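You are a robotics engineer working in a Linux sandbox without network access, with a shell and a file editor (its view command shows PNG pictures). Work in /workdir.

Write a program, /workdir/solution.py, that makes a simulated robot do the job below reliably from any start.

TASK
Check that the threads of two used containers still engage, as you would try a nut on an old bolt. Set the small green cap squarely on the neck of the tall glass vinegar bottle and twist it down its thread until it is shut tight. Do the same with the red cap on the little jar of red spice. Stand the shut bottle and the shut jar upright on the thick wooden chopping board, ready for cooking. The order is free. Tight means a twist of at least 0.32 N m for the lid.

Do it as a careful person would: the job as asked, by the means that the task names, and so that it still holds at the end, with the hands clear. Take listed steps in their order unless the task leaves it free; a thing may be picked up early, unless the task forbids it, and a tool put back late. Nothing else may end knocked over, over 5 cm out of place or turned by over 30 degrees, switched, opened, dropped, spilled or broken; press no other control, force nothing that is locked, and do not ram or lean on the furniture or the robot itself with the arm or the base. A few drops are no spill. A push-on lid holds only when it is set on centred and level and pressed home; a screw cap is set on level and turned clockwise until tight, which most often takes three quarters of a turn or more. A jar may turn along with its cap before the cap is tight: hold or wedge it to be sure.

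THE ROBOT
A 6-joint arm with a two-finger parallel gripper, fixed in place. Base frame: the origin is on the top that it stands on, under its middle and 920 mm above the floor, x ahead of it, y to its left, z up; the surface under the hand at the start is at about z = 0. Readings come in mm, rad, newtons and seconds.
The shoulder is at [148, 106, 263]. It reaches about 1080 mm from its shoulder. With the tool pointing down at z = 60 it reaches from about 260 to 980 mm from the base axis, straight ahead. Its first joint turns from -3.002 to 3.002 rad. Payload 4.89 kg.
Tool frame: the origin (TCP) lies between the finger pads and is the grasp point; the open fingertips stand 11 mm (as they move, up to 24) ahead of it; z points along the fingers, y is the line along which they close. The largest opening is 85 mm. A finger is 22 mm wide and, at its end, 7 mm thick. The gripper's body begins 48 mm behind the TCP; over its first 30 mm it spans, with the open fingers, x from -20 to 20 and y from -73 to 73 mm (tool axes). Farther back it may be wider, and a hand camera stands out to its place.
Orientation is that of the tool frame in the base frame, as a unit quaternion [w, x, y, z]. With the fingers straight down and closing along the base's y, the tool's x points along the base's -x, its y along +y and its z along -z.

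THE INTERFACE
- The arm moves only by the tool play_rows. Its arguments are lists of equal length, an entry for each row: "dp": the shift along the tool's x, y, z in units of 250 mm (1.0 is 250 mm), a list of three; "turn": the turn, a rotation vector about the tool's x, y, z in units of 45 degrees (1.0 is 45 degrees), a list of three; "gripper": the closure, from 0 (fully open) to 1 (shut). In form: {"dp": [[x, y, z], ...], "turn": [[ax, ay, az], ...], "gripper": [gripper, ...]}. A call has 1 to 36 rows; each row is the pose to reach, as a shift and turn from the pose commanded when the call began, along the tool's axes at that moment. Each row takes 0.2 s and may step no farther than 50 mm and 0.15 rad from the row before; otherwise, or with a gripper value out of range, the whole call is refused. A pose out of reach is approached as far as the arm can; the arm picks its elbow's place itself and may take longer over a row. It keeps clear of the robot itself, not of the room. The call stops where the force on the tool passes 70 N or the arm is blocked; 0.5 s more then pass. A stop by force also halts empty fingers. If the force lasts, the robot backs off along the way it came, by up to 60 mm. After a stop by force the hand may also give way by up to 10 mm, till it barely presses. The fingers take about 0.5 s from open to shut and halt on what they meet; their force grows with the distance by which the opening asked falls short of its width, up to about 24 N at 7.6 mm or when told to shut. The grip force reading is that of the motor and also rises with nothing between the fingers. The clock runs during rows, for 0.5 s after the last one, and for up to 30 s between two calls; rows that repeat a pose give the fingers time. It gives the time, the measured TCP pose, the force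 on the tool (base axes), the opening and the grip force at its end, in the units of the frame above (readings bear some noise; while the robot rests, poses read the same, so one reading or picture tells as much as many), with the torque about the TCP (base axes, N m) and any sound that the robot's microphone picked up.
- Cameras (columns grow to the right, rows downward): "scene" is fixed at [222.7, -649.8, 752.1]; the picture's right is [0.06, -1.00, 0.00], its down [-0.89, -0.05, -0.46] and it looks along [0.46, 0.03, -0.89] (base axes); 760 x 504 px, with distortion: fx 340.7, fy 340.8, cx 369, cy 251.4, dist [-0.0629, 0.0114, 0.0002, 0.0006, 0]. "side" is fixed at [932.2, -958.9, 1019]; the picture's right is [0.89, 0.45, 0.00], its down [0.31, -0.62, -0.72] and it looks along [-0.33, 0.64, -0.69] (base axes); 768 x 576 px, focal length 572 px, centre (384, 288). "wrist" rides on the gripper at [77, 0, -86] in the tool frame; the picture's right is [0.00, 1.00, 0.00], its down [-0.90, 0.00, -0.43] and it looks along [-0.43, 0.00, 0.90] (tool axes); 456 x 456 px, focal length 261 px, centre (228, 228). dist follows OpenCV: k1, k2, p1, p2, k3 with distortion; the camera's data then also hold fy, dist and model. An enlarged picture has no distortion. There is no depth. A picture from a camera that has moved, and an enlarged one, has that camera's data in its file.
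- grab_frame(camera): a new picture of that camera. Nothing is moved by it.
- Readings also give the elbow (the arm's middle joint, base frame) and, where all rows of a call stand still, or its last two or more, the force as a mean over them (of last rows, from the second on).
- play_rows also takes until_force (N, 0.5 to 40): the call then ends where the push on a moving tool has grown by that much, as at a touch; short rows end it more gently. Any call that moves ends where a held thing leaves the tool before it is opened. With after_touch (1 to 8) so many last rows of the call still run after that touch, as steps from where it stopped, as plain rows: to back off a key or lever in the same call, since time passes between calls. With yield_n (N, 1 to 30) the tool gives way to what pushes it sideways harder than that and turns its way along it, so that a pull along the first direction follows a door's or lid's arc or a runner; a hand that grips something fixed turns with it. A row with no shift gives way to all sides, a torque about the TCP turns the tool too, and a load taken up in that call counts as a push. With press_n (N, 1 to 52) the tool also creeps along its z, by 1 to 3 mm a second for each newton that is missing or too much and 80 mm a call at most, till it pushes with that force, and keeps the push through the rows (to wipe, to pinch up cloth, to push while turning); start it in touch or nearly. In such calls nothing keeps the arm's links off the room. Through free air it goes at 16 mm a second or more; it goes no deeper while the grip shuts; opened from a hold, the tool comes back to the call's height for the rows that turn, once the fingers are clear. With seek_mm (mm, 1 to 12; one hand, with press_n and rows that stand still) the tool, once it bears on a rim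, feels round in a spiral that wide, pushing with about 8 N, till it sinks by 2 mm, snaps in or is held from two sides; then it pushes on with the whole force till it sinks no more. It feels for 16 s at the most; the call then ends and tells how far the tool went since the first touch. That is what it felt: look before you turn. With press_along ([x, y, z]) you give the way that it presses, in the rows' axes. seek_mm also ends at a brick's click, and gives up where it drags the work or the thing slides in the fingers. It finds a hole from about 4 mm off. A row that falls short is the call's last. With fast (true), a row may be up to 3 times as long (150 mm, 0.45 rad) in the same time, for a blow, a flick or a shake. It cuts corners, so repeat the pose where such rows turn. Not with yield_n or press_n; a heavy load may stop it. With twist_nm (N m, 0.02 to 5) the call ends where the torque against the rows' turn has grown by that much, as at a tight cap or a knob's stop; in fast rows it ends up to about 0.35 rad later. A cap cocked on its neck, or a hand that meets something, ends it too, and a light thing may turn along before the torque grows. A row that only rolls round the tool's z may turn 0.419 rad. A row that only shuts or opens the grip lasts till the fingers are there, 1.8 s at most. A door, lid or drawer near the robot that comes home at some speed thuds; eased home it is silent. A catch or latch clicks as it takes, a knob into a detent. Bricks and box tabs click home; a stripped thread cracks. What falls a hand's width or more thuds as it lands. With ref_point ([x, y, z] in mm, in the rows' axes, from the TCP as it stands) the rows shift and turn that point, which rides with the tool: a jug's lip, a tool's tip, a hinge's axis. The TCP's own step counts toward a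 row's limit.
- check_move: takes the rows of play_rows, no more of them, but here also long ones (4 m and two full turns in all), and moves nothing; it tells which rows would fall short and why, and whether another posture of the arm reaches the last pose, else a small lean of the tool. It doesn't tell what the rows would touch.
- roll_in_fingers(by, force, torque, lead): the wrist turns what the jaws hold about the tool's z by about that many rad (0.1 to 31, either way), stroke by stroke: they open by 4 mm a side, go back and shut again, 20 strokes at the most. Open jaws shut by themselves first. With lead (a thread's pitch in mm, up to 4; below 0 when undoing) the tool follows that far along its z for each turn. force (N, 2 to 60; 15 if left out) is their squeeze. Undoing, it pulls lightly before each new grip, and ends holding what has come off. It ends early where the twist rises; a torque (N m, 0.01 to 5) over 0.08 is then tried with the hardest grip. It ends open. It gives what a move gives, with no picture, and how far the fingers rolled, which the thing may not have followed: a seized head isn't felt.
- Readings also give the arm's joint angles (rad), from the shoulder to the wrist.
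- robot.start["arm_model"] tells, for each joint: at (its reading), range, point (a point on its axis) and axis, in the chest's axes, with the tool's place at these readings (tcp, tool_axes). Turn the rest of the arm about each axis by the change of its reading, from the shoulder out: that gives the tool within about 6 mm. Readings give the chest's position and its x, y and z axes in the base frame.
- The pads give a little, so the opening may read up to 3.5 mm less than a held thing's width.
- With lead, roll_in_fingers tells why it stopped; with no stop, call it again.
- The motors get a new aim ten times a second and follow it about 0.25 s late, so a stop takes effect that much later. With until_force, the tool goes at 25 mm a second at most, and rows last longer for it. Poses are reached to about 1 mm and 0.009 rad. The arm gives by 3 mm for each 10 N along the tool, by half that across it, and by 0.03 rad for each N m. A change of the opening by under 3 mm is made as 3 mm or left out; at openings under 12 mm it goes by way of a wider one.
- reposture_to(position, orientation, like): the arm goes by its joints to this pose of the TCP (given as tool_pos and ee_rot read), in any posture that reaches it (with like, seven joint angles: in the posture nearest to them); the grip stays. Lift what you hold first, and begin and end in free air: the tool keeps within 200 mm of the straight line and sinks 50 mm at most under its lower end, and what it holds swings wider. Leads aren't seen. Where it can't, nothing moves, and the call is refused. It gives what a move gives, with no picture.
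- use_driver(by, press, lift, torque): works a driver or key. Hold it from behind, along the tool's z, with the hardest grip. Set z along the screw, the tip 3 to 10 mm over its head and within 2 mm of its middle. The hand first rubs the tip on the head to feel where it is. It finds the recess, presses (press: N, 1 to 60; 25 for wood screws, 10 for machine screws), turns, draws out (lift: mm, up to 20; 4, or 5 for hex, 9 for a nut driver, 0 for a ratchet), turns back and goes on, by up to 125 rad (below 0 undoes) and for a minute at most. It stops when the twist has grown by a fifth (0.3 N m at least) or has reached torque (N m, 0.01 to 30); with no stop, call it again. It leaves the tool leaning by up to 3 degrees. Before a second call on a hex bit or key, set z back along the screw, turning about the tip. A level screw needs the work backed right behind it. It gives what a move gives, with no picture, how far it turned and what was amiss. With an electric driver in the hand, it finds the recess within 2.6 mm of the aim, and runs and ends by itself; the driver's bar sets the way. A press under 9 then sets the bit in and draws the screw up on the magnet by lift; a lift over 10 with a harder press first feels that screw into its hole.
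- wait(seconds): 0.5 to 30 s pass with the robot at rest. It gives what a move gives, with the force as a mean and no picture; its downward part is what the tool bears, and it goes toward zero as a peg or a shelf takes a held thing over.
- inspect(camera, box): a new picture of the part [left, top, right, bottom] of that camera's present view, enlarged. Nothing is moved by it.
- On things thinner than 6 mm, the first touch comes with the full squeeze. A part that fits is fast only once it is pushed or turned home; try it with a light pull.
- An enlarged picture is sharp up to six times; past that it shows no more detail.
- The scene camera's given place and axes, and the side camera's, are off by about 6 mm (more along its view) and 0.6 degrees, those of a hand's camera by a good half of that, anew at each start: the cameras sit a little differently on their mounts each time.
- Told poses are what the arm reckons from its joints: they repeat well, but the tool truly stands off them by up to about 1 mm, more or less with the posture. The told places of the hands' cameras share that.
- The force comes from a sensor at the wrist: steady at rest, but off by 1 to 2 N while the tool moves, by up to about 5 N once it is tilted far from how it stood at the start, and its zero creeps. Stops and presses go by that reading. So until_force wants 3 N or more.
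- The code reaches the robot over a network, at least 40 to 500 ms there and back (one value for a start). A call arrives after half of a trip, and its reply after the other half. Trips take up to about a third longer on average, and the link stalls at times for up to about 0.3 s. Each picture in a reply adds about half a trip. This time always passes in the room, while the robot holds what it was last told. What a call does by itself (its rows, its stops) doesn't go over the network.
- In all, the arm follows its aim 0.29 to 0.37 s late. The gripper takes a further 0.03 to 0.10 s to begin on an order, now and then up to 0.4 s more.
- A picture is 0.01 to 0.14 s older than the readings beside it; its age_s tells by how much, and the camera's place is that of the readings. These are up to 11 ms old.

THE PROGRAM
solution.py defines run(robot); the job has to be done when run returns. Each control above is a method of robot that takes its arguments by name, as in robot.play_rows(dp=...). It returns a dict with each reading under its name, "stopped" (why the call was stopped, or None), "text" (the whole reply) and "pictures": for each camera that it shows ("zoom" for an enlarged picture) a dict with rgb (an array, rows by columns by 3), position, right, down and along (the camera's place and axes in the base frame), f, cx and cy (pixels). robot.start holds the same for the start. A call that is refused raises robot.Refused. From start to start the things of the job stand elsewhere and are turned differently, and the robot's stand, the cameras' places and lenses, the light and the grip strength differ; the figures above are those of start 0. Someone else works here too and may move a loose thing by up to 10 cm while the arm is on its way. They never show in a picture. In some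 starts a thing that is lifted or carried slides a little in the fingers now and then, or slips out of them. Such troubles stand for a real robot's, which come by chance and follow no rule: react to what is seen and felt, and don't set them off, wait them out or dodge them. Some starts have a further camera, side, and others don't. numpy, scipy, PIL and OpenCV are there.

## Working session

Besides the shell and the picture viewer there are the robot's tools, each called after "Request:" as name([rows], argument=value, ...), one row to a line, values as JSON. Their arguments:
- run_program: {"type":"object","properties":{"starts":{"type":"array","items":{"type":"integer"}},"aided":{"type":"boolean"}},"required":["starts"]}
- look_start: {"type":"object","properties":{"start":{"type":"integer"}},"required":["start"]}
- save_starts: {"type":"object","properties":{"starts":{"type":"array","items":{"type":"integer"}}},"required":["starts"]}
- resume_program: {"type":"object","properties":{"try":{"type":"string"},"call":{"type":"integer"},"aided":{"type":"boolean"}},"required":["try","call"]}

Start 0 reads:
time_s: 0.0
tool_pos: [584.3, -259.9, 406.2]
ee_rot: [0.0, 0.0, 1.0, -0.001]
ft_force: [0.0, 0.0, 0.0]
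moment: [0.0, 0.0, 0.0]
finger_gap: 85.1
grip_force: 0.1
joint angles: [-0.691, 0.187, 0.0, 1.468, 1.655, 1.571, -0.691]
elbow: [125.0, -45.1, 681.0]
chest position: [-0.0, -0.2, 262.8]
chest axes: [[1.0, -0.0004, 0.0], [0.0004, 1.0, 0.0], [0.0, 0.0, 1.0]]
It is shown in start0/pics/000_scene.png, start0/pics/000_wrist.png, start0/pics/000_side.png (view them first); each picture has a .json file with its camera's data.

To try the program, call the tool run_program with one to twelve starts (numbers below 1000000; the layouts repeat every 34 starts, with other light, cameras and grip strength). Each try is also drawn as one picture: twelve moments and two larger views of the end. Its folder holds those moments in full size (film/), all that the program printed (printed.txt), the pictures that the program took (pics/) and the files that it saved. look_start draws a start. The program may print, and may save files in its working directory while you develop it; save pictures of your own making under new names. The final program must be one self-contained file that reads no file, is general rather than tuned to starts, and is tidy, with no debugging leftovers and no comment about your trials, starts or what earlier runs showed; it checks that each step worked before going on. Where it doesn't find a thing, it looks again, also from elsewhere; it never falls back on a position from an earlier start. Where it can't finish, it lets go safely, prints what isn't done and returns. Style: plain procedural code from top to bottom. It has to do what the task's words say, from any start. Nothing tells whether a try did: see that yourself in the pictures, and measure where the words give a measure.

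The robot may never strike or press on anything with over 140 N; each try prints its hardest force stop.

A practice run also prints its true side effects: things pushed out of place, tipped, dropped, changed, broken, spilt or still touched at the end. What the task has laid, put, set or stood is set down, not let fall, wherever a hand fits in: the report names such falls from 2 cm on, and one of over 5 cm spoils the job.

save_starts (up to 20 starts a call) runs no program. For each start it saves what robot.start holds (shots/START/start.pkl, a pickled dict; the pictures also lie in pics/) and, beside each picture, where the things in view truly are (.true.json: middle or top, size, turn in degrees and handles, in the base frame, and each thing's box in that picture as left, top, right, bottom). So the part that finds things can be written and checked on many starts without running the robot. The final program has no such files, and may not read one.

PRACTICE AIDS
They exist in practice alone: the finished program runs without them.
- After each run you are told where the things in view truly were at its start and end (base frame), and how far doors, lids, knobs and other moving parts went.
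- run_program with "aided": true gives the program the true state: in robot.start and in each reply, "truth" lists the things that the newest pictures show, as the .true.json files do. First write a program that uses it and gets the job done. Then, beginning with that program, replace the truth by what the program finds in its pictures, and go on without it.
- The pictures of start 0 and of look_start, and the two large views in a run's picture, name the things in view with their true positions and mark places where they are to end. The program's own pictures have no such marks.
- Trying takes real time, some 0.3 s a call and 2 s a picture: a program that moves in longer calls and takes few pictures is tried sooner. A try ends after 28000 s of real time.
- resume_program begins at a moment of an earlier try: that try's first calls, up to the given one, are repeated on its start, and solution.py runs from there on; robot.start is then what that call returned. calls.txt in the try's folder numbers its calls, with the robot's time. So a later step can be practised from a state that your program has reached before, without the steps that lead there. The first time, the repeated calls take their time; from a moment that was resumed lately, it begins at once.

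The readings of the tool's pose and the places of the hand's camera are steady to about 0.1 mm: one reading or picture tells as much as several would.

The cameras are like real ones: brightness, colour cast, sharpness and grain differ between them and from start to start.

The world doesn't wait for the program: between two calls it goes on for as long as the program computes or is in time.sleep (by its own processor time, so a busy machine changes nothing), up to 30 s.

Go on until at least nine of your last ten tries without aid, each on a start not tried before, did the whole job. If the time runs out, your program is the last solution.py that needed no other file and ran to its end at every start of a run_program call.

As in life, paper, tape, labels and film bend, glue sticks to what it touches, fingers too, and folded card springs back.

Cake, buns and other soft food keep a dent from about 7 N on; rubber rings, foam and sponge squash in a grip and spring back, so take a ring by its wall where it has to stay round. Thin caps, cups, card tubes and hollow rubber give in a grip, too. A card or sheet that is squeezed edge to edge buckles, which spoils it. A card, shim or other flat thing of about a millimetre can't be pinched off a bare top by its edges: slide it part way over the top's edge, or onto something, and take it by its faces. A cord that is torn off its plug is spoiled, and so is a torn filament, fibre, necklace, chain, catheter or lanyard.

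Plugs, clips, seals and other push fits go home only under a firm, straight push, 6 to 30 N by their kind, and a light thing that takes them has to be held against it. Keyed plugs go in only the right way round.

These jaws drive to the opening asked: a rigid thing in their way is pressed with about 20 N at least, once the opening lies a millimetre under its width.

```bash
cd /workdir; ls -laR . | head -50; for f in start0/pics/*.json; do echo $f; cat $f; echo; done; nproc; python3 -c "import cv2, scipy, numpy, sys; print(cv2.__version__, scipy.__version__, numpy.__version__, sys.version)"
```

```text
.:
total 16
drwxr-xr-x  4 agent agent 4096 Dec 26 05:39 .
drwxr-xr-x 22 root  root  4096 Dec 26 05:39 ..
drwxr-xr-x  2 agent agent 4096 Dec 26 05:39 pics
drwxr-xr-x  3 agent agent 4096 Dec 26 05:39 start0

./pics:
total 8
drwxr-xr-x 2 agent agent 4096 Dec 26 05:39 .
drwxr-xr-x 4 agent agent 4096 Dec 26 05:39 ..

./start0:
total 12
drwxr-xr-x 3 agent agent 4096 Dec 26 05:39 .
drwxr-xr-x 4 agent agent 4096 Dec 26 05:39 ..
drwxr-xr-x 2 agent agent 4096 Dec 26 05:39 pics

./start0/pics:
total 1644
drwxr-xr-x 2 agent agent   4096 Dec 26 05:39 .
drwxr-xr-x 3 agent agent   4096 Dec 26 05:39 ..
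-rw-r--r-- 1 agent agent    271 Jan  1  1970 000_scene.json
-rw-r--r-- 1 agent agent 527619 Jan  1  1970 000_scene.png
-rw-r--r-- 1 agent agent    196 Jan  1  1970 000_side.json
-rw-r--r-- 1 agent agent 749223 Jan  1  1970 000_side.png
-rw-r--r-- 1 agent agent    193 Jan  1  1970 000_wrist.json
-rw-r--r-- 1 agent agent 383111 Jan  1  1970 000_wrist.png
start0/pics/000_scene.json
{"position": [222.7, -649.8, 752.1], "right": [0.0599, -0.9982, 0.0], "down": [-0.8884, -0.0533, -0.4559], "along": [0.4551, 0.0273, -0.89], "f": 340.7, "cx": 369.0, "cy": 251.4, "fy": 340.8, "dist": [-0.0629, 0.0114, 0.0002, 0.0006, 0], "model": "radial", "age_s": 0.04}
start0/pics/000_side.json
{"position": [932.2, -958.9, 1019.0], "right": [0.8916, 0.4528, 0.0], "down": [0.3144, -0.6192, -0.7195], "along": [-0.3258, 0.6415, -0.6945], "f": 572.2, "cx": 384.0, "cy": 288.0, "age_s": 0.029}
start0/pics/000_wrist.json
{"position": [507.3, -260.8, 491.0], "right": [0.0026, 1.0, 0.001], "down": [0.9023, -0.0028, 0.4311], "along": [0.4311, -0.0002, -0.9023], "f": 260.6, "cx": 228.0, "cy": 228.0, "age_s": 0.017}
2
4.12.0 1.16.1 2.3.5 3.13.15 (main, Aug  5 2026, 12:25:43) [GCC 15.3.0]
```

View /workdir/start0/pics/000_scene.png

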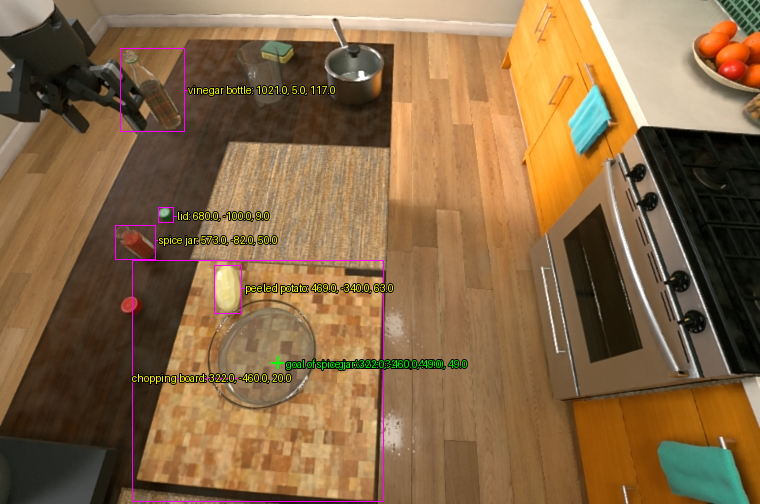

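View /workdir/start0/pics/000_wrist.png

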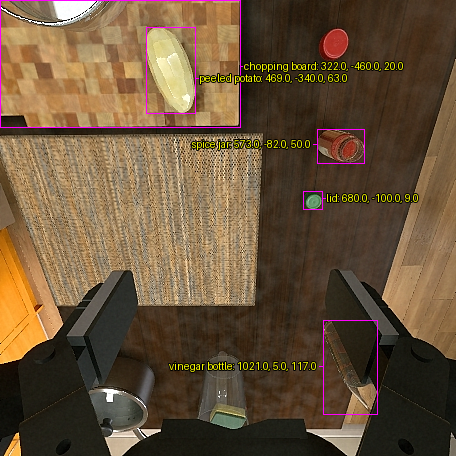

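View /workdir/start0/pics/000_side.png

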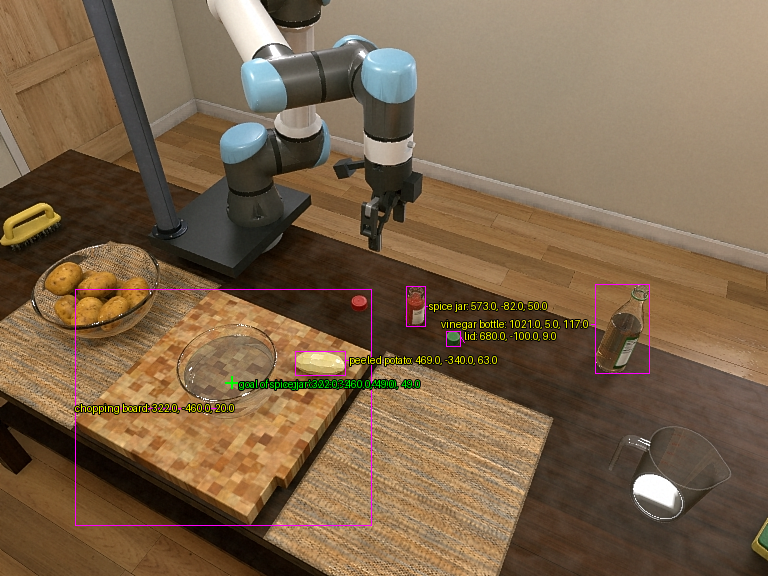

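Request:
save_starts(starts=[0,1,2,3,4,5,6,7,8,9,10,11,12,13,14,15,16,17,18,19])

```text
shots/0: start.pkl, pics/000_scene.true.json, pics/000_wrist.true.json, pics/000_side.true.json
shots/1: start.pkl, pics/000_scene.true.json, pics/000_wrist.true.json, pics/000_side.true.json
shots/2: start.pkl, pics/000_scene.true.json, pics/000_wrist.true.json, pics/000_side.true.json
shots/3: start.pkl, pics/000_scene.true.json, pics/000_wrist.true.json, pics/000_side.true.json
shots/4: start.pkl, pics/000_scene.true.json, pics/000_wrist.true.json, pics/000_side.true.json
shots/5: start.pkl, pics/000_scene.true.json, pics/000_wrist.true.json, pics/000_side.true.json
shots/6: start.pkl, pics/000_scene.true.json, pics/000_wrist.true.json, pics/000_side.true.json
shots/7: start.pkl, pics/000_scene.true.json, pics/000_wrist.true.json, pics/000_side.true.json
shots/8: start.pkl, pics/000_scene.true.json, pics/000_wrist.true.json, pics/000_side.true.json
shots/9: start.pkl, pics/000_scene.true.json, pics/000_wrist.true.json, pics/000_side.true.json
shots/10: start.pkl, pics/000_scene.true.json, pics/000_wrist.true.json, pics/000_side.true.json
shots/11: start.pkl, pics/000_scene.true.json, pics/000_wrist.true.json, pics/000_side.true.json
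shots/12: start.pkl, pics/000_scene.true.json, pics/000_wrist.true.json, pics/000_side.true.json
shots/13: start.pkl, pics/000_scene.true.json, pics/000_wrist.true.json, pics/000_side.true.json
shots/14: start.pkl, pics/000_scene.true.json, pics/000_wrist.true.json, pics/000_side.true.json
shots/15: start.pkl, pics/000_scene.true.json, pics/000_wrist.true.json, pics/000_side.true.json
shots/16: start.pkl, pics/000_scene.true.json, pics/000_wrist.true.json, pics/000_side.true.json
shots/17: start.pkl, pics/000_scene.true.json, pics/000_wrist.true.json, pics/000_side.true.json
shots/18: start.pkl, pics/000_scene.true.json, pics/000_wrist.true.json, pics/000_side.true.json
shots/19: start.pkl, pics/000_scene.true.json, pics/000_wrist.true.json, pics/000_side.true.json
```

Request:
save_starts(starts=[20,21,22,23,24,25,26,27,28,29,30,31,32,33,34,35,36,37,38,39])

```text
shots/20: start.pkl, pics/000_scene.true.json, pics/000_wrist.true.json, pics/000_side.true.json
shots/21: start.pkl, pics/000_scene.true.json, pics/000_wrist.true.json, pics/000_side.true.json
shots/22: start.pkl, pics/000_scene.true.json, pics/000_wrist.true.json, pics/000_side.true.json
shots/23: start.pkl, pics/000_scene.true.json, pics/000_wrist.true.json, pics/000_side.true.json
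shots/24: start.pkl, pics/000_scene.true.json, pics/000_wrist.true.json, pics/000_side.true.json
shots/25: start.pkl, pics/000_scene.true.json, pics/000_wrist.true.json, pics/000_side.true.json
shots/26: start.pkl, pics/000_scene.true.json, pics/000_wrist.true.json, pics/000_side.true.json
shots/27: start.pkl, pics/000_scene.true.json, pics/000_wrist.true.json, pics/000_side.true.json
shots/28: start.pkl, pics/000_scene.true.json, pics/000_wrist.true.json, pics/000_side.true.json
shots/29: start.pkl, pics/000_scene.true.json, pics/000_wrist.true.json, pics/000_side.true.json
shots/30: start.pkl, pics/000_scene.true.json, pics/000_wrist.true.json, pics/000_side.true.json
shots/31: start.pkl, pics/000_scene.true.json, pics/000_wrist.true.json, pics/000_side.true.json
shots/32: start.pkl, pics/000_scene.true.json, pics/000_wrist.true.json, pics/000_side.true.json
shots/33: start.pkl, pics/000_scene.true.json, pics/000_wrist.true.json, pics/000_side.true.json
shots/34: start.pkl, pics/000_scene.true.json, pics/000_wrist.true.json, pics/000_side.true.json
shots/35: start.pkl, pics/000_scene.true.json, pics/000_wrist.true.json, pics/000_side.true.json
shots/36: start.pkl, pics/000_scene.true.json, pics/000_wrist.true.json, pics/000_side.true.json
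shots/37: start.pkl, pics/000_scene.true.json, pics/000_wrist.true.json, pics/000_side.true.json
shots/38: start.pkl, pics/000_scene.true.json, pics/000_wrist.true.json, pics/000_side.true.json
shots/39: start.pkl, pics/000_scene.true.json, pics/000_wrist.true.json, pics/000_side.true.json
```

```bash
cd /workdir; ls shots/0 shots/0/pics; for f in shots/0/pics/*.true.json; do echo $f; cat $f; echo; done; python3 -c "
import pickle
d=pickle.load(open('shots/0/start.pkl','rb'))
for k,v in d.items():
    if k=='pictures':
        for c,p in v.items(): print(c,{a:(b if a!='rgb' else b.shape) for a,b in p.items()})
    else: print(k,':',v)
"
```

```text
shots/0:
pics
start.pkl

shots/0/pics:
000_scene.json
000_scene.png
000_scene.true.json
000_side.json
000_side.png
000_side.true.json
000_wrist.json
000_wrist.png
000_wrist.true.json
shots/0/pics/000_scene.true.json
{"time_s": 0.0, "things": [{"name": "vinegar bottle", "centre": [1021.0, 5.0, 117.0], "size": [66.0, 66.0, 233.0], "yaw": 128.0, "tilt": 0, "foot_top_z": [0.0, 233.0], "box": [120, 48, 184, 131]}, {"name": "spice jar", "centre": [573.0, -82.0, 50.0], "size": [43.0, 43.0, 100.0], "yaw": 140.0, "tilt": 0, "foot_top_z": [0.0, 100.0], "box": [115, 225, 155, 259]}, {"name": "chopping board", "centre": [322.0, -460.0, 20.0], "size": [440.0, 429.0, 40.0], "yaw": 180.0, "tilt": 0, "foot_top_z": [0.0, 40.0], "box": [132, 260, 383, 501]}, {"name": "peeled potato", "centre": [469.0, -340.0, 63.0], "size": [108.0, 54.0, 47.0], "yaw": -161.0, "tilt": 25, "foot_top_z": [29.0, 96.0], "box": [214, 265, 241, 313]}, {"name": "lid", "centre": [680.0, -100.0, 9.0], "size": [32.0, 32.0, 18.0], "yaw": 180.0, "tilt": 0, "foot_top_z": [0.0, 18.0], "box": [158, 207, 173, 222]}]}
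shots/0/pics/000_side.true.json
{"time_s": 0.0, "things": [{"name": "vinegar bottle", "centre": [1021.0, 5.0, 117.0], "size": [66.0, 66.0, 233.0], "yaw": 128.0, "tilt": 0, "foot_top_z": [0.0, 233.0], "box": [595, 284, 649, 373]}, {"name": "spice jar", "centre": [573.0, -82.0, 50.0], "size": [43.0, 43.0, 100.0], "yaw": 140.0, "tilt": 0, "foot_top_z": [0.0, 100.0], "box": [406, 286, 425, 326]}, {"name": "chopping board", "centre": [322.0, -460.0, 20.0], "size": [440.0, 429.0, 40.0], "yaw": 180.0, "tilt": 0, "foot_top_z": [0.0, 40.0], "box": [75, 289, 371, 525]}, {"name": "peeled potato", "centre": [469.0, -340.0, 63.0], "size": [108.0, 54.0, 47.0], "yaw": -161.0, "tilt": 25, "foot_top_z": [29.0, 96.0], "box": [295, 351, 345, 375]}, {"name": "lid", "centre": [680.0, -100.0, 9.0], "size": [32.0, 32.0, 18.0], "yaw": 180.0, "tilt": 0, "foot_top_z": [0.0, 18.0], "box": [446, 331, 460, 346]}]}
shots/0/pics/000_wrist.true.json
{"time_s": 0.0, "things": [{"name": "vinegar bottle", "centre": [1021.0, 5.0, 117.0], "size": [66.0, 66.0, 233.0], "yaw": 128.0, "tilt": 0, "foot_top_z": [0.0, 233.0], "box": [323, 320, 377, 414]}, {"name": "spice jar", "centre": [573.0, -82.0, 50.0], "size": [43.0, 43.0, 100.0], "yaw": 140.0, "tilt": 0, "foot_top_z": [0.0, 100.0], "box": [317, 129, 364, 163]}, {"name": "chopping board", "centre": [322.0, -460.0, 20.0], "size": [440.0, 429.0, 40.0], "yaw": 180.0, "tilt": 0, "foot_top_z": [0.0, 40.0], "box": [0, 0, 240, 127]}, {"name": "peeled potato", "centre": [469.0, -340.0, 63.0], "size": [108.0, 54.0, 47.0], "yaw": -161.0, "tilt": 25, "foot_top_z": [29.0, 96.0], "box": [146, 27, 195, 113]}, {"name": "lid", "centre": [680.0, -100.0, 9.0], "size": [32.0, 32.0, 18.0], "yaw": 180.0, "tilt": 0, "foot_top_z": [0.0, 18.0], "box": [303, 191, 322, 209]}]}
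stopped : None
text : time_s: 0.0
tool_pos: [584.3, -259.9, 406.2]
ee_rot: [0.0, 0.0, 1.0, -0.001]
ft_force: [0.0, 0.0, 0.0]
moment: [0.0, 0.0, 0.0]
finger_gap: 85.1
grip_force: 0.1
joint angles: [-0.691, 0.187, 0.0, 1.468, 1.655, 1.571, -0.691]
elbow: [125.0, -45.1, 681.0]
chest position: [-0.0, -0.2, 262.8]
chest axes: [[1.0, -0.0004, 0.0], [0.0004, 1.0, 0.0], [0.0, 0.0, 1.0]]
time_s : 0.0
tool_pos : [584.3, -259.9, 406.2]
ee_rot : [0.0, 0.0, 1.0, -0.001]
ft_force : [0.0, 0.0, 0.0]
moment : [0.0, 0.0, 0.0]
finger_gap : 85.1
grip_force : 0.1
joint angles : [-0.691, 0.187, 0.0, 1.468, 1.655, 1.571, -0.691]
elbow : [125.0, -45.1, 681.0]
chest position : [-0.0, -0.2, 262.8]
chest axes : [[1.0, -0.0004, 0.0], [0.0004, 1.0, 0.0], [0.0, 0.0, 1.0]]
scene {'position': array([ 222.7, -649.8,  752.1]), 'right': array([ 0.0599, -0.9982,  0.    ]), 'down': array([-0.8884, -0.0533, -0.4559]), 'along': array([ 0.4551,  0.0273, -0.89  ]), 'f': 340.7, 'cx': 369.0, 'cy': 251.4, 'fy': 340.8, 'dist': array([-0.0629,  0.0114,  0.0002,  0.0006,  0.    ]), 'model': 'radial', 'age_s': 0.04, 'rgb': (504, 760, 3)}
wrist {'position': array([ 507.3, -260.8,  491. ]), 'right': array([0.0026, 1.    , 0.001 ]), 'down': array([ 0.9023, -0.0028,  0.4311]), 'along': array([ 4.311e-01, -2.000e-04, -9.023e-01]), 'f': 260.6, 'cx': 228.0, 'cy': 228.0, 'age_s': 0.017, 'rgb': (456, 456, 3)}
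side {'position': array([ 932.2, -958.9, 1019. ]), 'right': array([0.8916, 0.4528, 0.    ]), 'down': array([ 0.3144, -0.6192, -0.7195]), 'along': array([-0.3258,  0.6415, -0.6945]), 'f': 572.2, 'cx': 384.0, 'cy': 288.0, 'age_s': 0.029, 'rgb': (576, 768, 3)}
arm_model : {'at': [-0.69063, 0.18658, 0.0, 1.4673, 1.65475, 1.57115, -0.69045], 'range': [[-2.96706, 2.96706], [-1.65806, 1.95477], [0.0, 0.0], [0.03491, 2.86234], [-1.15192, 4.76475], [-2.96706, 2.96706], [-3.05433, 3.05433]], 'point': [[60.0, 0.0, 0.0], [147.9, 106.4, 0.0], [147.9, 106.4, 0.0], [125.2, -44.8, 417.7], [426.4, -293.6, 385.2], [507.3, -195.7, 385.2], [584.4, -259.5, 285.3]], 'axis': [[0.0, 0.0, 1.0], [0.637, 0.7709, 0.0], [0.0, 0.0, 0.0], [0.637, 0.7709, 0.0], [-0.637, -0.7709, 0.0], [-0.7709, 0.637, -0.0011], [0.0006, -0.001, -1.0]], 'slides': [False, False, False, False, False, False, False], 'tcp': [584.5, -259.7, 143.2], 'tool_axes': [[-1.0, 0.0002, -0.0006], [0.0002, 1.0, -0.001], [0.0006, -0.001, -1.0]]}
```

```bash
cd /workdir; cat > truth_util.py <<'E'
import json,glob,pickle
def truth(s):
    T={}
    for f in glob.glob(f'shots/{s}/pics/*.true.json'):
        for t in json.load(open(f))['things']:
            T.setdefault((t['name'],tuple(t['centre'])),t)
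    return list(T.values())
def start(s): return pickle.load(open(f'shots/{s}/start.pkl','rb'))
E
python3 -c "
from truth_util import *
for s in range(40):
    d=start(s)
    print(s,d['tool_pos'],d['ee_rot'],list(d['pictures']),d['chest position'], d['pictures']['scene']['position'])
    for t in sorted(truth(s),key=lambda t:t['name']): print('    ',t['name'],t['centre'],t['size'],t['yaw'],t['tilt'],t['foot_top_z'], {k:v for k,v in t.items() if k not in ('name','centre','size','yaw','tilt','foot_top_z','box')} or '')
"
```

```text
0 [584.3, -259.9, 406.2] [0.0, 0.0, 1.0, -0.001] ['scene', 'wrist', 'side'] [-0.0, -0.2, 262.8] [ 222.7 -649.8  752.1]
     chopping board [322.0, -460.0, 20.0] [440.0, 429.0, 40.0] 180.0 0 [0.0, 40.0] 
     lid [680.0, -100.0, 9.0] [32.0, 32.0, 18.0] 180.0 0 [0.0, 18.0] 
     peeled potato [469.0, -340.0, 63.0] [108.0, 54.0, 47.0] -161.0 25 [29.0, 96.0] 
     spice jar [573.0, -82.0, 50.0] [43.0, 43.0, 100.0] 140.0 0 [0.0, 100.0] 
     vinegar bottle [1021.0, 5.0, 117.0] [66.0, 66.0, 233.0] 128.0 0 [0.0, 233.0] 
1 [429.7, -211.5, 430.1] [-0.001, 0.001, 1.0, -0.001] ['scene', 'wrist', 'side'] [-0.0, -0.0, 263.0] [400.2 494.7 594.9]
     chopping board [422.0, -460.0, 20.0] [440.0, 429.0, 40.0] 180.0 0 [0.0, 40.0] 
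     glass water bowl [432.0, -460.0, 83.0] [195.0, 195.0, 86.0] 180.0 0 [40.0, 126.0] 
     lid [530.0, -100.0, 9.0] [39.0, 39.0, 18.0] 180.0 0 [0.0, 18.0] 
     peeled potato [569.0, -340.0, 63.0] [108.0, 54.0, 47.0] -161.0 25 [29.0, 96.0] 
     spice jar [667.0, 4.0, 50.0] [43.0, 43.0, 100.0] 143.0 0 [0.0, 100.0] 
     vinegar bottle [896.0, -61.0, 117.0] [66.0, 66.0, 233.0] -171.0 0 [0.0, 233.0] 
2 [573.6, 219.1, 460.0] [0.0, 0.0, 1.0, 0.0] ['scene', 'wrist', 'side'] [0.2, 0.0, 263.0] [  54.2 -649.3  753.3]
     chopping board [422.0, -410.0, 20.0] [440.0, 429.0, 40.0] 180.0 0 [0.0, 40.0] 
     spice jar [675.0, 52.0, 50.0] [43.0, 43.0, 100.0] 156.0 0 [0.0, 100.0] 
     vinegar bottle [960.0, 85.0, 117.0] [66.0, 66.0, 233.0] -79.0 0 [0.0, 233.0] 
3 [477.7, -102.1, 424.9] [-0.001, 0.001, 1.0, 0.001] ['scene', 'wrist', 'side'] [0.1, -0.0, 263.0] [401.5 495.2 594.3]
     chopping board [372.0, -460.0, 20.0] [440.0, 429.0, 40.0] 180.0 0 [0.0, 40.0] 
     lid [480.0, -100.0, 9.0] [39.0, 39.0, 18.0] 180.0 0 [0.0, 18.0] 
     peeled potato [519.0, -340.0, 63.0] [108.0, 54.0, 47.0] -161.0 25 [29.0, 96.0] 
     spice jar [425.0, -10.0, 50.0] [43.0, 43.0, 100.0] -149.0 0 [0.0, 100.0] 
     vinegar bottle [922.0, -94.0, 117.0] [66.0, 66.0, 233.0] 154.0 0 [0.0, 233.0] 
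4 [510.4, 247.0, 455.2] [0.0, 0.0, 1.0, 0.0] ['scene', 'wrist', 'side'] [-0.2, -0.2, 263.0] [  54.2 -648.9  753.4]
     chopping board [472.0, -410.0, 20.0] [440.0, 429.0, 40.0] 180.0 0 [0.0, 40.0] 
     spice jar [882.0, -39.0, 50.0] [43.0, 43.0, 100.0] 92.0 0 [0.0, 100.0] 
     vinegar bottle [965.0, 111.0, 117.0] [66.0, 66.0, 233.0] 167.0 0 [0.0, 233.0] 
5 [391.6, 322.6, 458.0] [-0.001, 0.0, 1.0, 0.0] ['scene', 'wrist', 'side'] [0.1, -0.0, 263.0] [ 399.8 -646.5  752.5]
     chopping board [422.0, -410.0, 20.0] [440.0, 429.0, 40.0] 180.0 0 [0.0, 40.0] 
     spice jar [515.0, 127.0, 50.0] [43.0, 43.0, 100.0] 37.0 0 [0.0, 100.0] 
     vinegar bottle [1064.0, 48.0, 117.0] [66.0, 66.0, 233.0] -124.0 0 [0.0, 233.0] 
6 [385.4, -394.7, 448.5] [0.0, 0.0, 1.0, 0.0] ['scene', 'wrist', 'side'] [0.1, 0.2, 263.1] [400.7 645.8 753.3]
     chopping board [422.0, -460.0, 20.0] [440.0, 429.0, 40.0] 180.0 0 [0.0, 40.0] 
     glass water bowl [432.0, -460.0, 83.0] [195.0, 195.0, 86.0] -180.0 0 [40.0, 126.0] 
     peeled potato [569.0, -340.0, 63.0] [108.0, 54.0, 47.0] -161.0 25 [29.0, 96.0] 
     spice jar [636.0, -157.0, 50.0] [43.0, 43.0, 100.0] 154.0 0 [0.0, 100.0] 
     vinegar bottle [1058.0, -44.0, 117.0] [66.0, 66.0, 233.0] -76.0 0 [0.0, 233.0] 
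7 [290.0, -352.2, 368.2] [-0.001, 0.0, 1.0, 0.001] ['scene', 'wrist', 'side'] [0.0, 0.0, 263.2] [ 221.6 -498.3  591.9]
     chopping board [422.0, -460.0, 20.0] [440.0, 429.0, 40.0] 180.0 0 [0.0, 40.0] 
     glass water bowl [432.0, -460.0, 83.0] [195.0, 195.0, 86.0] -180.0 0 [40.0, 126.0] 
     large glass bowl [16.0, -408.0, 59.0] [276.0, 276.0, 114.0] 180.0 0 [1.0, 117.0] 
     peeled potato [569.0, -340.0, 63.0] [108.0, 54.0, 47.0] -161.0 25 [29.0, 96.0] 
     potato [95.0, -448.0, 88.0] [82.0, 54.0, 50.0] -85.0 24 [49.0, 128.0] 
     potato [84.0, -375.0, 72.0] [105.0, 62.0, 56.0] 136.0 17 [34.0, 109.0] 
     potato [43.0, -475.0, 77.0] [90.0, 66.0, 58.0] 123.0 5 [46.0, 109.0] 
     potato [-6.0, -397.0, 83.0] [89.0, 61.0, 56.0] -88.0 16 [42.0, 124.0] 
     potato [11.0, -361.0, 34.0] [123.0, 62.0, 54.0] -175.0 4 [3.0, 64.0] 
     potato [18.0, -430.0, 34.0] [97.0, 62.0, 55.0] 171.0 26 [-5.0, 73.0] 
     spice jar [824.0, -2.0, 50.0] [43.0, 43.0, 100.0] 133.0 0 [0.0, 100.0] 
     vinegar bottle [940.0, -45.0, 117.0] [66.0, 66.0, 233.0] -65.0 0 [0.0, 233.0] 
8 [439.0, -283.9, 395.0] [0.0, 0.0, 1.0, 0.0] ['scene', 'wrist', 'side'] [0.1, -0.0, 263.0] [  51.7 -497.6  752.2]
     chopping board [422.0, -460.0, 20.0] [440.0, 429.0, 40.0] 180.0 0 [0.0, 40.0] 
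     glass water bowl [432.0, -460.0, 83.0] [195.0, 195.0, 86.0] -180.0 0 [40.0, 126.0] 
     lid [530.0, -100.0, 9.0] [39.0, 39.0, 18.0] 180.0 0 [0.0, 18.0] 
     peeled potato [569.0, -340.0, 63.0] [108.0, 54.0, 47.0] -161.0 25 [29.0, 96.0] 
     spice jar [693.0, -9.0, 50.0] [43.0, 43.0, 100.0] 120.0 0 [0.0, 100.0] 
     vinegar bottle [1085.0, -131.0, 117.0] [66.0, 66.0, 233.0] 64.0 0 [0.0, 233.0] 
9 [471.1, 161.7, 427.1] [0.0, 0.0, 1.0, 0.0] ['scene', 'wrist', 'side'] [0.1, -0.0, 263.0] [ 221.4 -646.7  752.7]
     chopping board [422.0, -410.0, 20.0] [440.0, 429.0, 40.0] 180.0 0 [0.0, 40.0] 
     spice jar [497.0, 81.0, 50.0] [43.0, 43.0, 100.0] 126.0 0 [0.0, 100.0] 
     vinegar bottle [708.0, -61.0, 117.0] [66.0, 66.0, 233.0] 69.0 0 [0.0, 233.0] 
10 [533.7, 72.0, 465.8] [0.0, 0.0, 1.0, 0.0] ['scene', 'wrist', 'side'] [-0.0, 0.0, 262.9] [  54.3 -649.4  753.4]
     chopping board [422.0, -410.0, 20.0] [440.0, 429.0, 40.0] 180.0 0 [0.0, 40.0] 
     spice jar [617.0, 103.0, 50.0] [43.0, 43.0, 100.0] -18.0 0 [0.0, 100.0] 
     vinegar bottle [1067.0, 6.0, 117.0] [66.0, 66.0, 233.0] 110.0 0 [0.0, 233.0] 
11 [291.1, -479.3, 453.8] [0.0, 0.0, 1.0, 0.0] ['scene', 'wrist', 'side'] [0.1, 0.0, 263.0] [ 399.2 -647.1  752.2]
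     chopping board [422.0, -460.0, 20.0] [440.0, 429.0, 40.0] 180.0 0 [0.0, 40.0] 
     glass water bowl [432.0, -460.0, 83.0] [195.0, 195.0, 86.0] -180.0 0 [40.0, 126.0] 
     potato [95.0, -448.0, 88.0] [82.0, 54.0, 50.0] -85.0 24 [49.0, 128.0] 
     potato [84.0, -375.0, 72.0] [105.0, 62.0, 56.0] 136.0 17 [34.0, 109.0] 
     spice jar [573.0, -185.0, 50.0] [43.0, 43.0, 100.0] -62.0 0 [0.0, 100.0] 
     vinegar bottle [789.0, -9.0, 117.0] [66.0, 66.0, 233.0] 53.0 0 [0.0, 233.0] 
12 [383.8, -256.7, 454.3] [0.0, 0.0, 1.0, 0.0] ['scene', 'wrist', 'side'] [0.2, -0.1, 262.9] [ 222.4 -648.2  752.3]
     chopping board [422.0, -460.0, 20.0] [440.0, 429.0, 40.0] 180.0 0 [0.0, 40.0] 
     glass water bowl [432.0, -460.0, 83.0] [195.0, 195.0, 86.0] -180.0 0 [40.0, 126.0] 
     peeled potato [569.0, -340.0, 63.0] [108.0, 54.0, 47.0] -161.0 25 [29.0, 96.0] 
     spice jar [811.0, 60.0, 50.0] [43.0, 43.0, 100.0] 52.0 0 [0.0, 100.0] 
     vinegar bottle [900.0, -137.0, 117.0] [66.0, 66.0, 233.0] -178.0 0 [0.0, 233.0] 
13 [530.7, -140.7, 401.9] [0.0, 0.0, 1.0, 0.0] ['scene', 'wrist', 'side'] [0.1, 0.0, 262.9] [  52.8 -647.7  752.6]
     chopping board [422.0, -460.0, 20.0] [440.0, 429.0, 40.0] 180.0 0 [0.0, 40.0] 
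     lid [530.0, -100.0, 9.0] [39.0, 39.0, 18.0] 180.0 0 [0.0, 18.0] 
     peeled potato [569.0, -340.0, 63.0] [108.0, 54.0, 47.0] -161.0 25 [29.0, 96.0] 
     spice jar [844.0, 12.0, 50.0] [43.0, 43.0, 100.0] -18.0 0 [0.0, 100.0] 
     vinegar bottle [1027.0, -16.0, 117.0] [66.0, 66.0, 233.0] 85.0 0 [0.0, 233.0] 
14 [379.7, -399.7, 385.9] [0.0, 0.0, 1.0, 0.0] ['scene', 'wrist', 'side'] [0.1, 0.1, 262.9] [399.9 495.5 753.5]
     chopping board [472.0, -460.0, 20.0] [440.0, 429.0, 40.0] 180.0 0 [0.0, 40.0] 
     glass water bowl [482.0, -460.0, 83.0] [195.0, 195.0, 86.0] -180.0 0 [40.0, 126.0] 
     peeled potato [619.0, -340.0, 63.0] [108.0, 54.0, 47.0] -161.0 25 [29.0, 96.0] 
     potato [145.0, -448.0, 88.0] [82.0, 54.0, 50.0] -85.0 24 [49.0, 128.0] 
     potato [134.0, -375.0, 72.0] [105.0, 62.0, 56.0] 136.0 17 [34.0, 109.0] 
     potato [93.0, -475.0, 77.0] [90.0, 66.0, 58.0] 123.0 5 [46.0, 109.0] 
     spice jar [678.0, 54.0, 50.0] [43.0, 43.0, 100.0] 78.0 0 [0.0, 100.0] 
     vinegar bottle [919.0, -71.0, 117.0] [66.0, 66.0, 233.0] 63.0 0 [0.0, 233.0] 
15 [386.1, -307.0, 391.4] [0.0, -0.001, 1.0, 0.001] ['scene', 'wrist', 'side'] [-0.1, -0.1, 262.9] [ 221.1 -647.   592.4]
     chopping board [372.0, -460.0, 20.0] [440.0, 429.0, 40.0] 180.0 0 [0.0, 40.0] 
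     glass water bowl [382.0, -460.0, 83.0] [195.0, 195.0, 86.0] -180.0 0 [40.0, 126.0] 
     lid [480.0, -100.0, 9.0] [39.0, 39.0, 18.0] 180.0 0 [0.0, 18.0] 
     peeled potato [519.0, -340.0, 63.0] [108.0, 54.0, 47.0] -161.0 25 [29.0, 96.0] 
     spice jar [638.0, -106.0, 50.0] [43.0, 43.0, 100.0] 82.0 0 [0.0, 100.0] 
     vinegar bottle [704.0, -23.0, 117.0] [66.0, 66.0, 233.0] -92.0 0 [0.0, 233.0] 
16 [445.6, 35.8, 441.6] [0.0, -0.001, 1.0, 0.0] ['scene', 'wrist', 'side'] [0.0, 0.1, 263.0] [  53.1 -498.7  752.5]
     chopping board [372.0, -460.0, 20.0] [440.0, 429.0, 40.0] 180.0 0 [0.0, 40.0] 
     spice jar [463.0, -180.0, 50.0] [43.0, 43.0, 100.0] -4.0 0 [0.0, 100.0] 
     vinegar bottle [789.0, 66.0, 117.0] [66.0, 66.0, 233.0] -69.0 0 [0.0, 233.0] 
17 [544.5, -318.0, 430.6] [0.0, 0.0, 1.0, -0.001] ['scene', 'wrist', 'side'] [0.1, 0.1, 263.0] [ 401.8 -648.8  751.8]
     chopping board [372.0, -460.0, 20.0] [440.0, 429.0, 40.0] 180.0 0 [0.0, 40.0] 
     glass water bowl [382.0, -460.0, 83.0] [195.0, 195.0, 86.0] 180.0 0 [40.0, 126.0] 
     peeled potato [519.0, -340.0, 63.0] [108.0, 54.0, 47.0] -161.0 25 [29.0, 96.0] 
     spice jar [635.0, -75.0, 50.0] [43.0, 43.0, 100.0] 155.0 0 [0.0, 100.0] 
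     vinegar bottle [925.0, 39.0, 117.0] [66.0, 66.0, 233.0] -15.0 0 [0.0, 233.0] 
18 [526.3, 154.9, 450.3] [0.001, 0.0, 1.0, 0.0] ['scene', 'wrist', 'side'] [-0.0, -0.0, 263.0] [  52.  -646.6  752.9]
     chopping board [422.0, -460.0, 20.0] [440.0, 429.0, 40.0] 180.0 0 [0.0, 40.0] 
     spice jar [721.0, 64.0, 50.0] [43.0, 43.0, 100.0] -49.0 0 [0.0, 100.0] 
     vinegar bottle [1030.0, 9.0, 117.0] [66.0, 66.0, 233.0] 89.0 0 [0.0, 233.0] 
19 [439.9, -188.9, 391.9] [0.0, 0.001, 1.0, -0.001] ['scene', 'wrist', 'side'] [-0.1, -0.1, 262.9] [  54.3 -650.8  753.4]
     chopping board [422.0, -460.0, 20.0] [440.0, 429.0, 40.0] 180.0 0 [0.0, 40.0] 
     glass water bowl [432.0, -460.0, 83.0] [195.0, 195.0, 86.0] 180.0 0 [40.0, 126.0] 
     lid [530.0, -100.0, 9.0] [39.0, 39.0, 18.0] 180.0 0 [0.0, 18.0] 
     peeled potato [569.0, -340.0, 63.0] [108.0, 54.0, 47.0] -161.0 25 [29.0, 96.0] 
     spice jar [643.0, -69.0, 50.0] [43.0, 43.0, 100.0] 25.0 0 [0.0, 100.0] 
     vinegar bottle [1090.0, 50.0, 117.0] [66.0, 66.0, 233.0] -122.0 0 [0.0, 233.0] 
20 [603.4, -78.4, 376.9] [0.0, 0.0, 1.0, 0.001] ['scene', 'wrist', 'side'] [-0.0, -0.1, 262.9] [  54.5 -501.   593.7]
     chopping board [472.0, -460.0, 20.0] [440.0, 429.0, 40.0] 180.0 0 [0.0, 40.0] 
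     lid [580.0, -100.0, 9.0] [39.0, 39.0, 18.0] 180.0 0 [0.0, 18.0] 
     lid [830.0, -100.0, 9.0] [32.0, 32.0, 18.0] 180.0 0 [0.0, 18.0] 
     peeled potato [619.0, -340.0, 63.0] [108.0, 54.0, 47.0] -161.0 25 [29.0, 96.0] 
     spice jar [644.0, 62.0, 50.0] [43.0, 43.0, 100.0] -104.0 0 [0.0, 100.0] 
     vinegar bottle [871.0, 30.0, 117.0] [66.0, 66.0, 233.0] -78.0 0 [0.0, 233.0] 
21 [523.3, -11.8, 443.2] [0.001, 0.0, 1.0, 0.0] ['scene', 'wrist', 'side'] [-0.0, -0.0, 263.0] [  53.2 -498.   752.8]
     chopping board [472.0, -460.0, 20.0] [440.0, 429.0, 40.0] 180.0 0 [0.0, 40.0] 
     lid [580.0, -100.0, 9.0] [39.0, 39.0, 18.0] 180.0 0 [0.0, 18.0] 
     spice jar [491.0, -25.0, 50.0] [43.0, 43.0, 100.0] -66.0 0 [0.0, 100.0] 
     vinegar bottle [1112.0, -6.0, 117.0] [66.0, 66.0, 233.0] 109.0 0 [0.0, 233.0] 
22 [356.7, -493.1, 452.4] [0.001, 0.0, 1.0, 0.0] ['scene', 'wrist', 'side'] [0.1, -0.1, 262.9] [  53.2 -498.1  592.8]
     chopping board [372.0, -460.0, 20.0] [440.0, 429.0, 40.0] 180.0 0 [0.0, 40.0] 
     glass water bowl [382.0, -460.0, 83.0] [195.0, 195.0, 86.0] 180.0 0 [40.0, 126.0] 
     peeled potato [519.0, -340.0, 63.0] [108.0, 54.0, 47.0] -161.0 25 [29.0, 96.0] 
     spice jar [755.0, -162.0, 50.0] [43.0, 43.0, 100.0] 73.0 0 [0.0, 100.0] 
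     vinegar bottle [850.0, -8.0, 117.0] [66.0, 66.0, 233.0] -42.0 0 [0.0, 233.0] 
23 [447.8, 45.0, 443.8] [0.0, 0.0, 1.0, 0.0] ['scene', 'wrist', 'side'] [-0.0, 0.0, 263.1] [ 52.6 495.3 755.1]
     chopping board [422.0, -460.0, 20.0] [440.0, 429.0, 40.0] 180.0 0 [0.0, 40.0] 
     spice jar [623.0, -53.0, 50.0] [43.0, 43.0, 100.0] 103.0 0 [0.0, 100.0] 
     vinegar bottle [1087.0, -119.0, 117.0] [66.0, 66.0, 233.0] 16.0 0 [0.0, 233.0] 
24 [537.7, -107.8, 419.4] [0.0, 0.0, 1.0, 0.0] ['scene', 'wrist', 'side'] [-0.2, 0.2, 263.0] [400.4 494.7 594.8]
     chopping board [422.0, -460.0, 20.0] [440.0, 429.0, 40.0] 180.0 0 [0.0, 40.0] 
     lid [530.0, -100.0, 9.0] [39.0, 39.0, 18.0] 180.0 0 [0.0, 18.0] 
     peeled potato [569.0, -340.0, 63.0] [108.0, 54.0, 47.0] -161.0 25 [29.0, 96.0] 
     spice jar [519.0, -35.0, 50.0] [43.0, 43.0, 100.0] -52.0 0 [0.0, 100.0] 
     vinegar bottle [1013.0, -138.0, 117.0] [66.0, 66.0, 233.0] -50.0 0 [0.0, 233.0] 
25 [324.0, -289.6, 448.2] [0.0, 0.0, 1.0, 0.0] ['scene', 'wrist', 'side'] [-0.0, 0.2, 263.1] [ 400.1 -648.   751.8]
     chopping board [422.0, -460.0, 20.0] [440.0, 429.0, 40.0] 180.0 0 [0.0, 40.0] 
     glass water bowl [432.0, -460.0, 83.0] [195.0, 195.0, 86.0] -180.0 0 [40.0, 126.0] 
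     spice jar [410.0, -58.0, 50.0] [43.0, 43.0, 100.0] -12.0 0 [0.0, 100.0] 
     vinegar bottle [1024.0, -146.0, 117.0] [66.0, 66.0, 233.0] -15.0 0 [0.0, 233.0] 
26 [606.6, -175.0, 398.2] [0.0, 0.0, 1.0, 0.0] ['scene', 'wrist', 'side'] [0.1, 0.1, 262.9] [ 221.3 -646.8  592.6]
     chopping board [422.0, -410.0, 20.0] [440.0, 429.0, 40.0] 180.0 0 [0.0, 40.0] 
     glass water bowl [432.0, -410.0, 83.0] [195.0, 195.0, 86.0] 180.0 0 [40.0, 126.0] 
     lid [530.0, -50.0, 9.0] [39.0, 39.0, 18.0] 180.0 0 [0.0, 18.0] 
     lid [780.0, -50.0, 9.0] [32.0, 32.0, 18.0] 180.0 0 [0.0, 18.0] 
     peeled potato [569.0, -290.0, 63.0] [108.0, 54.0, 47.0] -161.0 25 [29.0, 96.0] 
     spice jar [520.0, 103.0, 50.0] [43.0, 43.0, 100.0] -91.0 0 [0.0, 100.0] 
     vinegar bottle [1093.0, -22.0, 117.0] [66.0, 66.0, 233.0] 104.0 0 [0.0, 233.0] 
27 [490.4, -213.6, 429.4] [-0.001, 0.002, 1.0, -0.003] ['scene', 'wrist', 'side'] [-0.0, -0.1, 263.1] [400.3 494.9 594.6]
     chopping board [372.0, -410.0, 20.0] [440.0, 429.0, 40.0] 180.0 0 [0.0, 40.0] 
     glass water bowl [382.0, -410.0, 83.0] [195.0, 195.0, 86.0] 180.0 0 [40.0, 126.0] 
     lid [480.0, -50.0, 9.0] [39.0, 39.0, 18.0] 180.0 0 [0.0, 18.0] 
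     peeled potato [519.0, -290.0, 63.0] [108.0, 54.0, 47.0] -161.0 25 [29.0, 96.0] 
     spice jar [484.0, 29.0, 50.0] [43.0, 43.0, 100.0] -149.0 0 [0.0, 100.0] 
     vinegar bottle [811.0, -65.0, 117.0] [66.0, 66.0, 233.0] -157.0 0 [0.0, 233.0] 
28 [483.9, 115.3, 417.9] [0.0, 0.0, 1.0, 0.0] ['scene', 'wrist', 'side'] [-0.0, -0.0, 263.1] [  51.8 -497.2  752.5]
     chopping board [372.0, -460.0, 20.0] [440.0, 429.0, 40.0] 180.0 0 [0.0, 40.0] 
     spice jar [667.0, -6.0, 50.0] [43.0, 43.0, 100.0] -71.0 0 [0.0, 100.0] 
     vinegar bottle [921.0, 33.0, 117.0] [66.0, 66.0, 233.0] 170.0 0 [0.0, 233.0] 
29 [441.1, -31.6, 408.5] [0.001, 0.0, 1.0, -0.001] ['scene', 'wrist', 'side'] [0.1, -0.0, 263.0] [ 221.4 -646.9  752.5]
     chopping board [472.0, -460.0, 20.0] [440.0, 429.0, 40.0] 180.0 0 [0.0, 40.0] 
     lid [580.0, -100.0, 9.0] [39.0, 39.0, 18.0] 180.0 0 [0.0, 18.0] 
     spice jar [476.0, -53.0, 50.0] [43.0, 43.0, 100.0] 88.0 0 [0.0, 100.0] 
     vinegar bottle [914.0, -141.0, 117.0] [66.0, 66.0, 233.0] 71.0 0 [0.0, 233.0] 
30 [490.4, 298.8, 458.4] [0.0, 0.0, 1.0, 0.0] ['scene', 'wrist', 'side'] [-0.1, 0.1, 262.9] [  52.6 -646.9  753. ]
     chopping board [472.0, -460.0, 20.0] [440.0, 429.0, 40.0] 180.0 0 [0.0, 40.0] 
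     spice jar [691.0, 76.0, 50.0] [43.0, 43.0, 100.0] -101.0 0 [0.0, 100.0] 
     vinegar bottle [940.0, -140.0, 117.0] [66.0, 66.0, 233.0] -64.0 0 [0.0, 233.0] 
31 [456.4, 73.2, 433.3] [0.0, 0.0, 1.0, 0.0] ['scene', 'wrist', 'side'] [0.0, -0.1, 262.9] [ 222.3 -498.2  752.2]
     chopping board [422.0, -460.0, 20.0] [440.0, 429.0, 40.0] 180.0 0 [0.0, 40.0] 
     spice jar [704.0, -149.0, 50.0] [43.0, 43.0, 100.0] -74.0 0 [0.0, 100.0] 
     vinegar bottle [740.0, 20.0, 117.0] [66.0, 66.0, 233.0] -131.0 0 [0.0, 233.0] 
32 [543.6, 183.9, 407.8] [-0.001, 0.001, 1.0, 0.0] ['scene', 'wrist', 'side'] [-0.0, 0.1, 263.0] [ 222.6 -499.1  752.1]
     chopping board [372.0, -460.0, 20.0] [440.0, 429.0, 40.0] 180.0 0 [0.0, 40.0] 
     spice jar [547.0, -58.0, 50.0] [43.0, 43.0, 100.0] -90.0 0 [0.0, 100.0] 
     vinegar bottle [755.0, 40.0, 117.0] [66.0, 66.0, 233.0] -102.0 0 [0.0, 233.0] 
33 [614.5, 40.1, 410.1] [0.0, 0.0, 1.0, 0.0] ['scene', 'wrist', 'side'] [0.1, 0.1, 262.9] [  53.6 -499.7  752.7]
     chopping board [372.0, -460.0, 20.0] [440.0, 429.0, 40.0] 180.0 0 [0.0, 40.0] 
     lid [730.0, -100.0, 9.0] [32.0, 32.0, 18.0] 180.0 0 [0.0, 18.0] 
     lid [480.0, -100.0, 9.0] [39.0, 39.0, 18.0] 180.0 0 [0.0, 18.0] 
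     spice jar [565.0, 28.0, 50.0] [43.0, 43.0, 100.0] -5.0 0 [0.0, 100.0] 
     vinegar bottle [1071.0, -11.0, 117.0] [66.0, 66.0, 233.0] 150.0 0 [0.0, 233.0] 
34 [476.6, -180.2, 429.4] [0.0, 0.0, 1.0, -0.001] ['scene', 'wrist', 'side'] [0.0, 0.2, 262.9] [ 222.5 -500.3  751.9]
     chopping board [322.0, -460.0, 20.0] [440.0, 429.0, 40.0] 180.0 0 [0.0, 40.0] 
     lid [430.0, -100.0, 9.0] [39.0, 39.0, 18.0] 180.0 0 [0.0, 18.0] 
     peeled potato [469.0, -340.0, 63.0] [108.0, 54.0, 47.0] -161.0 25 [29.0, 96.0] 
     spice jar [573.0, -82.0, 50.0] [43.0, 43.0, 100.0] 140.0 0 [0.0, 100.0] 
     vinegar bottle [1021.0, 5.0, 117.0] [66.0, 66.0, 233.0] 128.0 0 [0.0, 233.0] 
35 [415.3, -296.5, 428.1] [0.0, 0.001, 1.0, 0.0] ['scene', 'wrist', 'side'] [-0.1, 0.0, 262.9] [  54.3 -501.1  593.4]
     chopping board [422.0, -460.0, 20.0] [440.0, 429.0, 40.0] 180.0 0 [0.0, 40.0] 
     glass water bowl [432.0, -460.0, 83.0] [195.0, 195.0, 86.0] -180.0 0 [40.0, 126.0] 
     peeled potato [569.0, -340.0, 63.0] [108.0, 54.0, 47.0] -161.0 25 [29.0, 96.0] 
     spice jar [667.0, 4.0, 50.0] [43.0, 43.0, 100.0] 143.0 0 [0.0, 100.0] 
     vinegar bottle [896.0, -61.0, 117.0] [66.0, 66.0, 233.0] -171.0 0 [0.0, 233.0] 
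36 [481.8, 418.1, 372.6] [-0.001, 0.001, 1.0, 0.0] ['scene', 'wrist', 'side'] [-0.0, 0.1, 262.9] [  52.7 -646.1  751.9]
     chopping board [422.0, -410.0, 20.0] [440.0, 429.0, 40.0] 180.0 0 [0.0, 40.0] 
     spice jar [675.0, 52.0, 50.0] [43.0, 43.0, 100.0] 156.0 0 [0.0, 100.0] 
     vinegar bottle [960.0, 85.0, 117.0] [66.0, 66.0, 233.0] -79.0 0 [0.0, 233.0] 
37 [338.1, -290.6, 439.7] [-0.001, 0.0, 1.0, 0.0] ['scene', 'wrist', 'side'] [0.1, -0.1, 263.2] [  51.4 -647.   752.4]
     chopping board [372.0, -460.0, 20.0] [440.0, 429.0, 40.0] 180.0 0 [0.0, 40.0] 
     glass water bowl [382.0, -460.0, 83.0] [195.0, 195.0, 86.0] -180.0 0 [40.0, 126.0] 
     peeled potato [519.0, -340.0, 63.0] [108.0, 54.0, 47.0] -161.0 25 [29.0, 96.0] 
     spice jar [425.0, -10.0, 50.0] [43.0, 43.0, 100.0] -149.0 0 [0.0, 100.0] 
     vinegar bottle [922.0, -94.0, 117.0] [66.0, 66.0, 233.0] 154.0 0 [0.0, 233.0] 
38 [507.1, 78.0, 372.6] [0.0, 0.0, 1.0, 0.0] ['scene', 'wrist', 'side'] [0.0, -0.0, 262.8] [ 221.5 -497.4  752.3]
     chopping board [472.0, -410.0, 20.0] [440.0, 429.0, 40.0] 180.0 0 [0.0, 40.0] 
     lid [580.0, -50.0, 9.0] [39.0, 39.0, 18.0] 180.0 0 [0.0, 18.0] 
     spice jar [882.0, -39.0, 50.0] [43.0, 43.0, 100.0] 92.0 0 [0.0, 100.0] 
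     vinegar bottle [965.0, 111.0, 117.0] [66.0, 66.0, 233.0] 167.0 0 [0.0, 233.0] 
39 [532.3, 128.0, 364.6] [0.0, 0.0, 1.0, 0.0] ['scene', 'wrist', 'side'] [-0.1, 0.0, 262.9] [402.  645.  594.9]
     chopping board [422.0, -410.0, 20.0] [440.0, 429.0, 40.0] 180.0 0 [0.0, 40.0] 
     lid [530.0, -50.0, 9.0] [39.0, 39.0, 18.0] 180.0 0 [0.0, 18.0] 
     spice jar [515.0, 127.0, 50.0] [43.0, 43.0, 100.0] 37.0 0 [0.0, 100.0] 
     vinegar bottle [1064.0, 48.0, 117.0] [66.0, 66.0, 233.0] -124.0 0 [0.0, 233.0] 
```

```bash
cd /workdir; mkdir -p v; python3 -c "
from truth_util import *
import cv2,numpy as np
for cam in ['scene','side']:
  for k in range(0,36,12):
    ims=[]
    for s in range(k,k+12):
        d=start(s)
        im=d['pictures'][cam]['rgb'][:,:,::-1].copy() if cam in d['pictures'] else np.zeros((576,768,3),np.uint8)
        im=cv2.resize(im,(600,400 if cam=='scene' else 450),interpolation=cv2.INTER_AREA)
        cv2.putText(im,str(s),(5,25),0,0.9,(0,255,0),2)
        ims.append(im)
    cv2.imwrite(f'v/{cam}{k}.jpg',np.vstack([np.hstack(ims[i:i+3]) for i in range(0,12,3)]))
"
```

```text
(no output)
```

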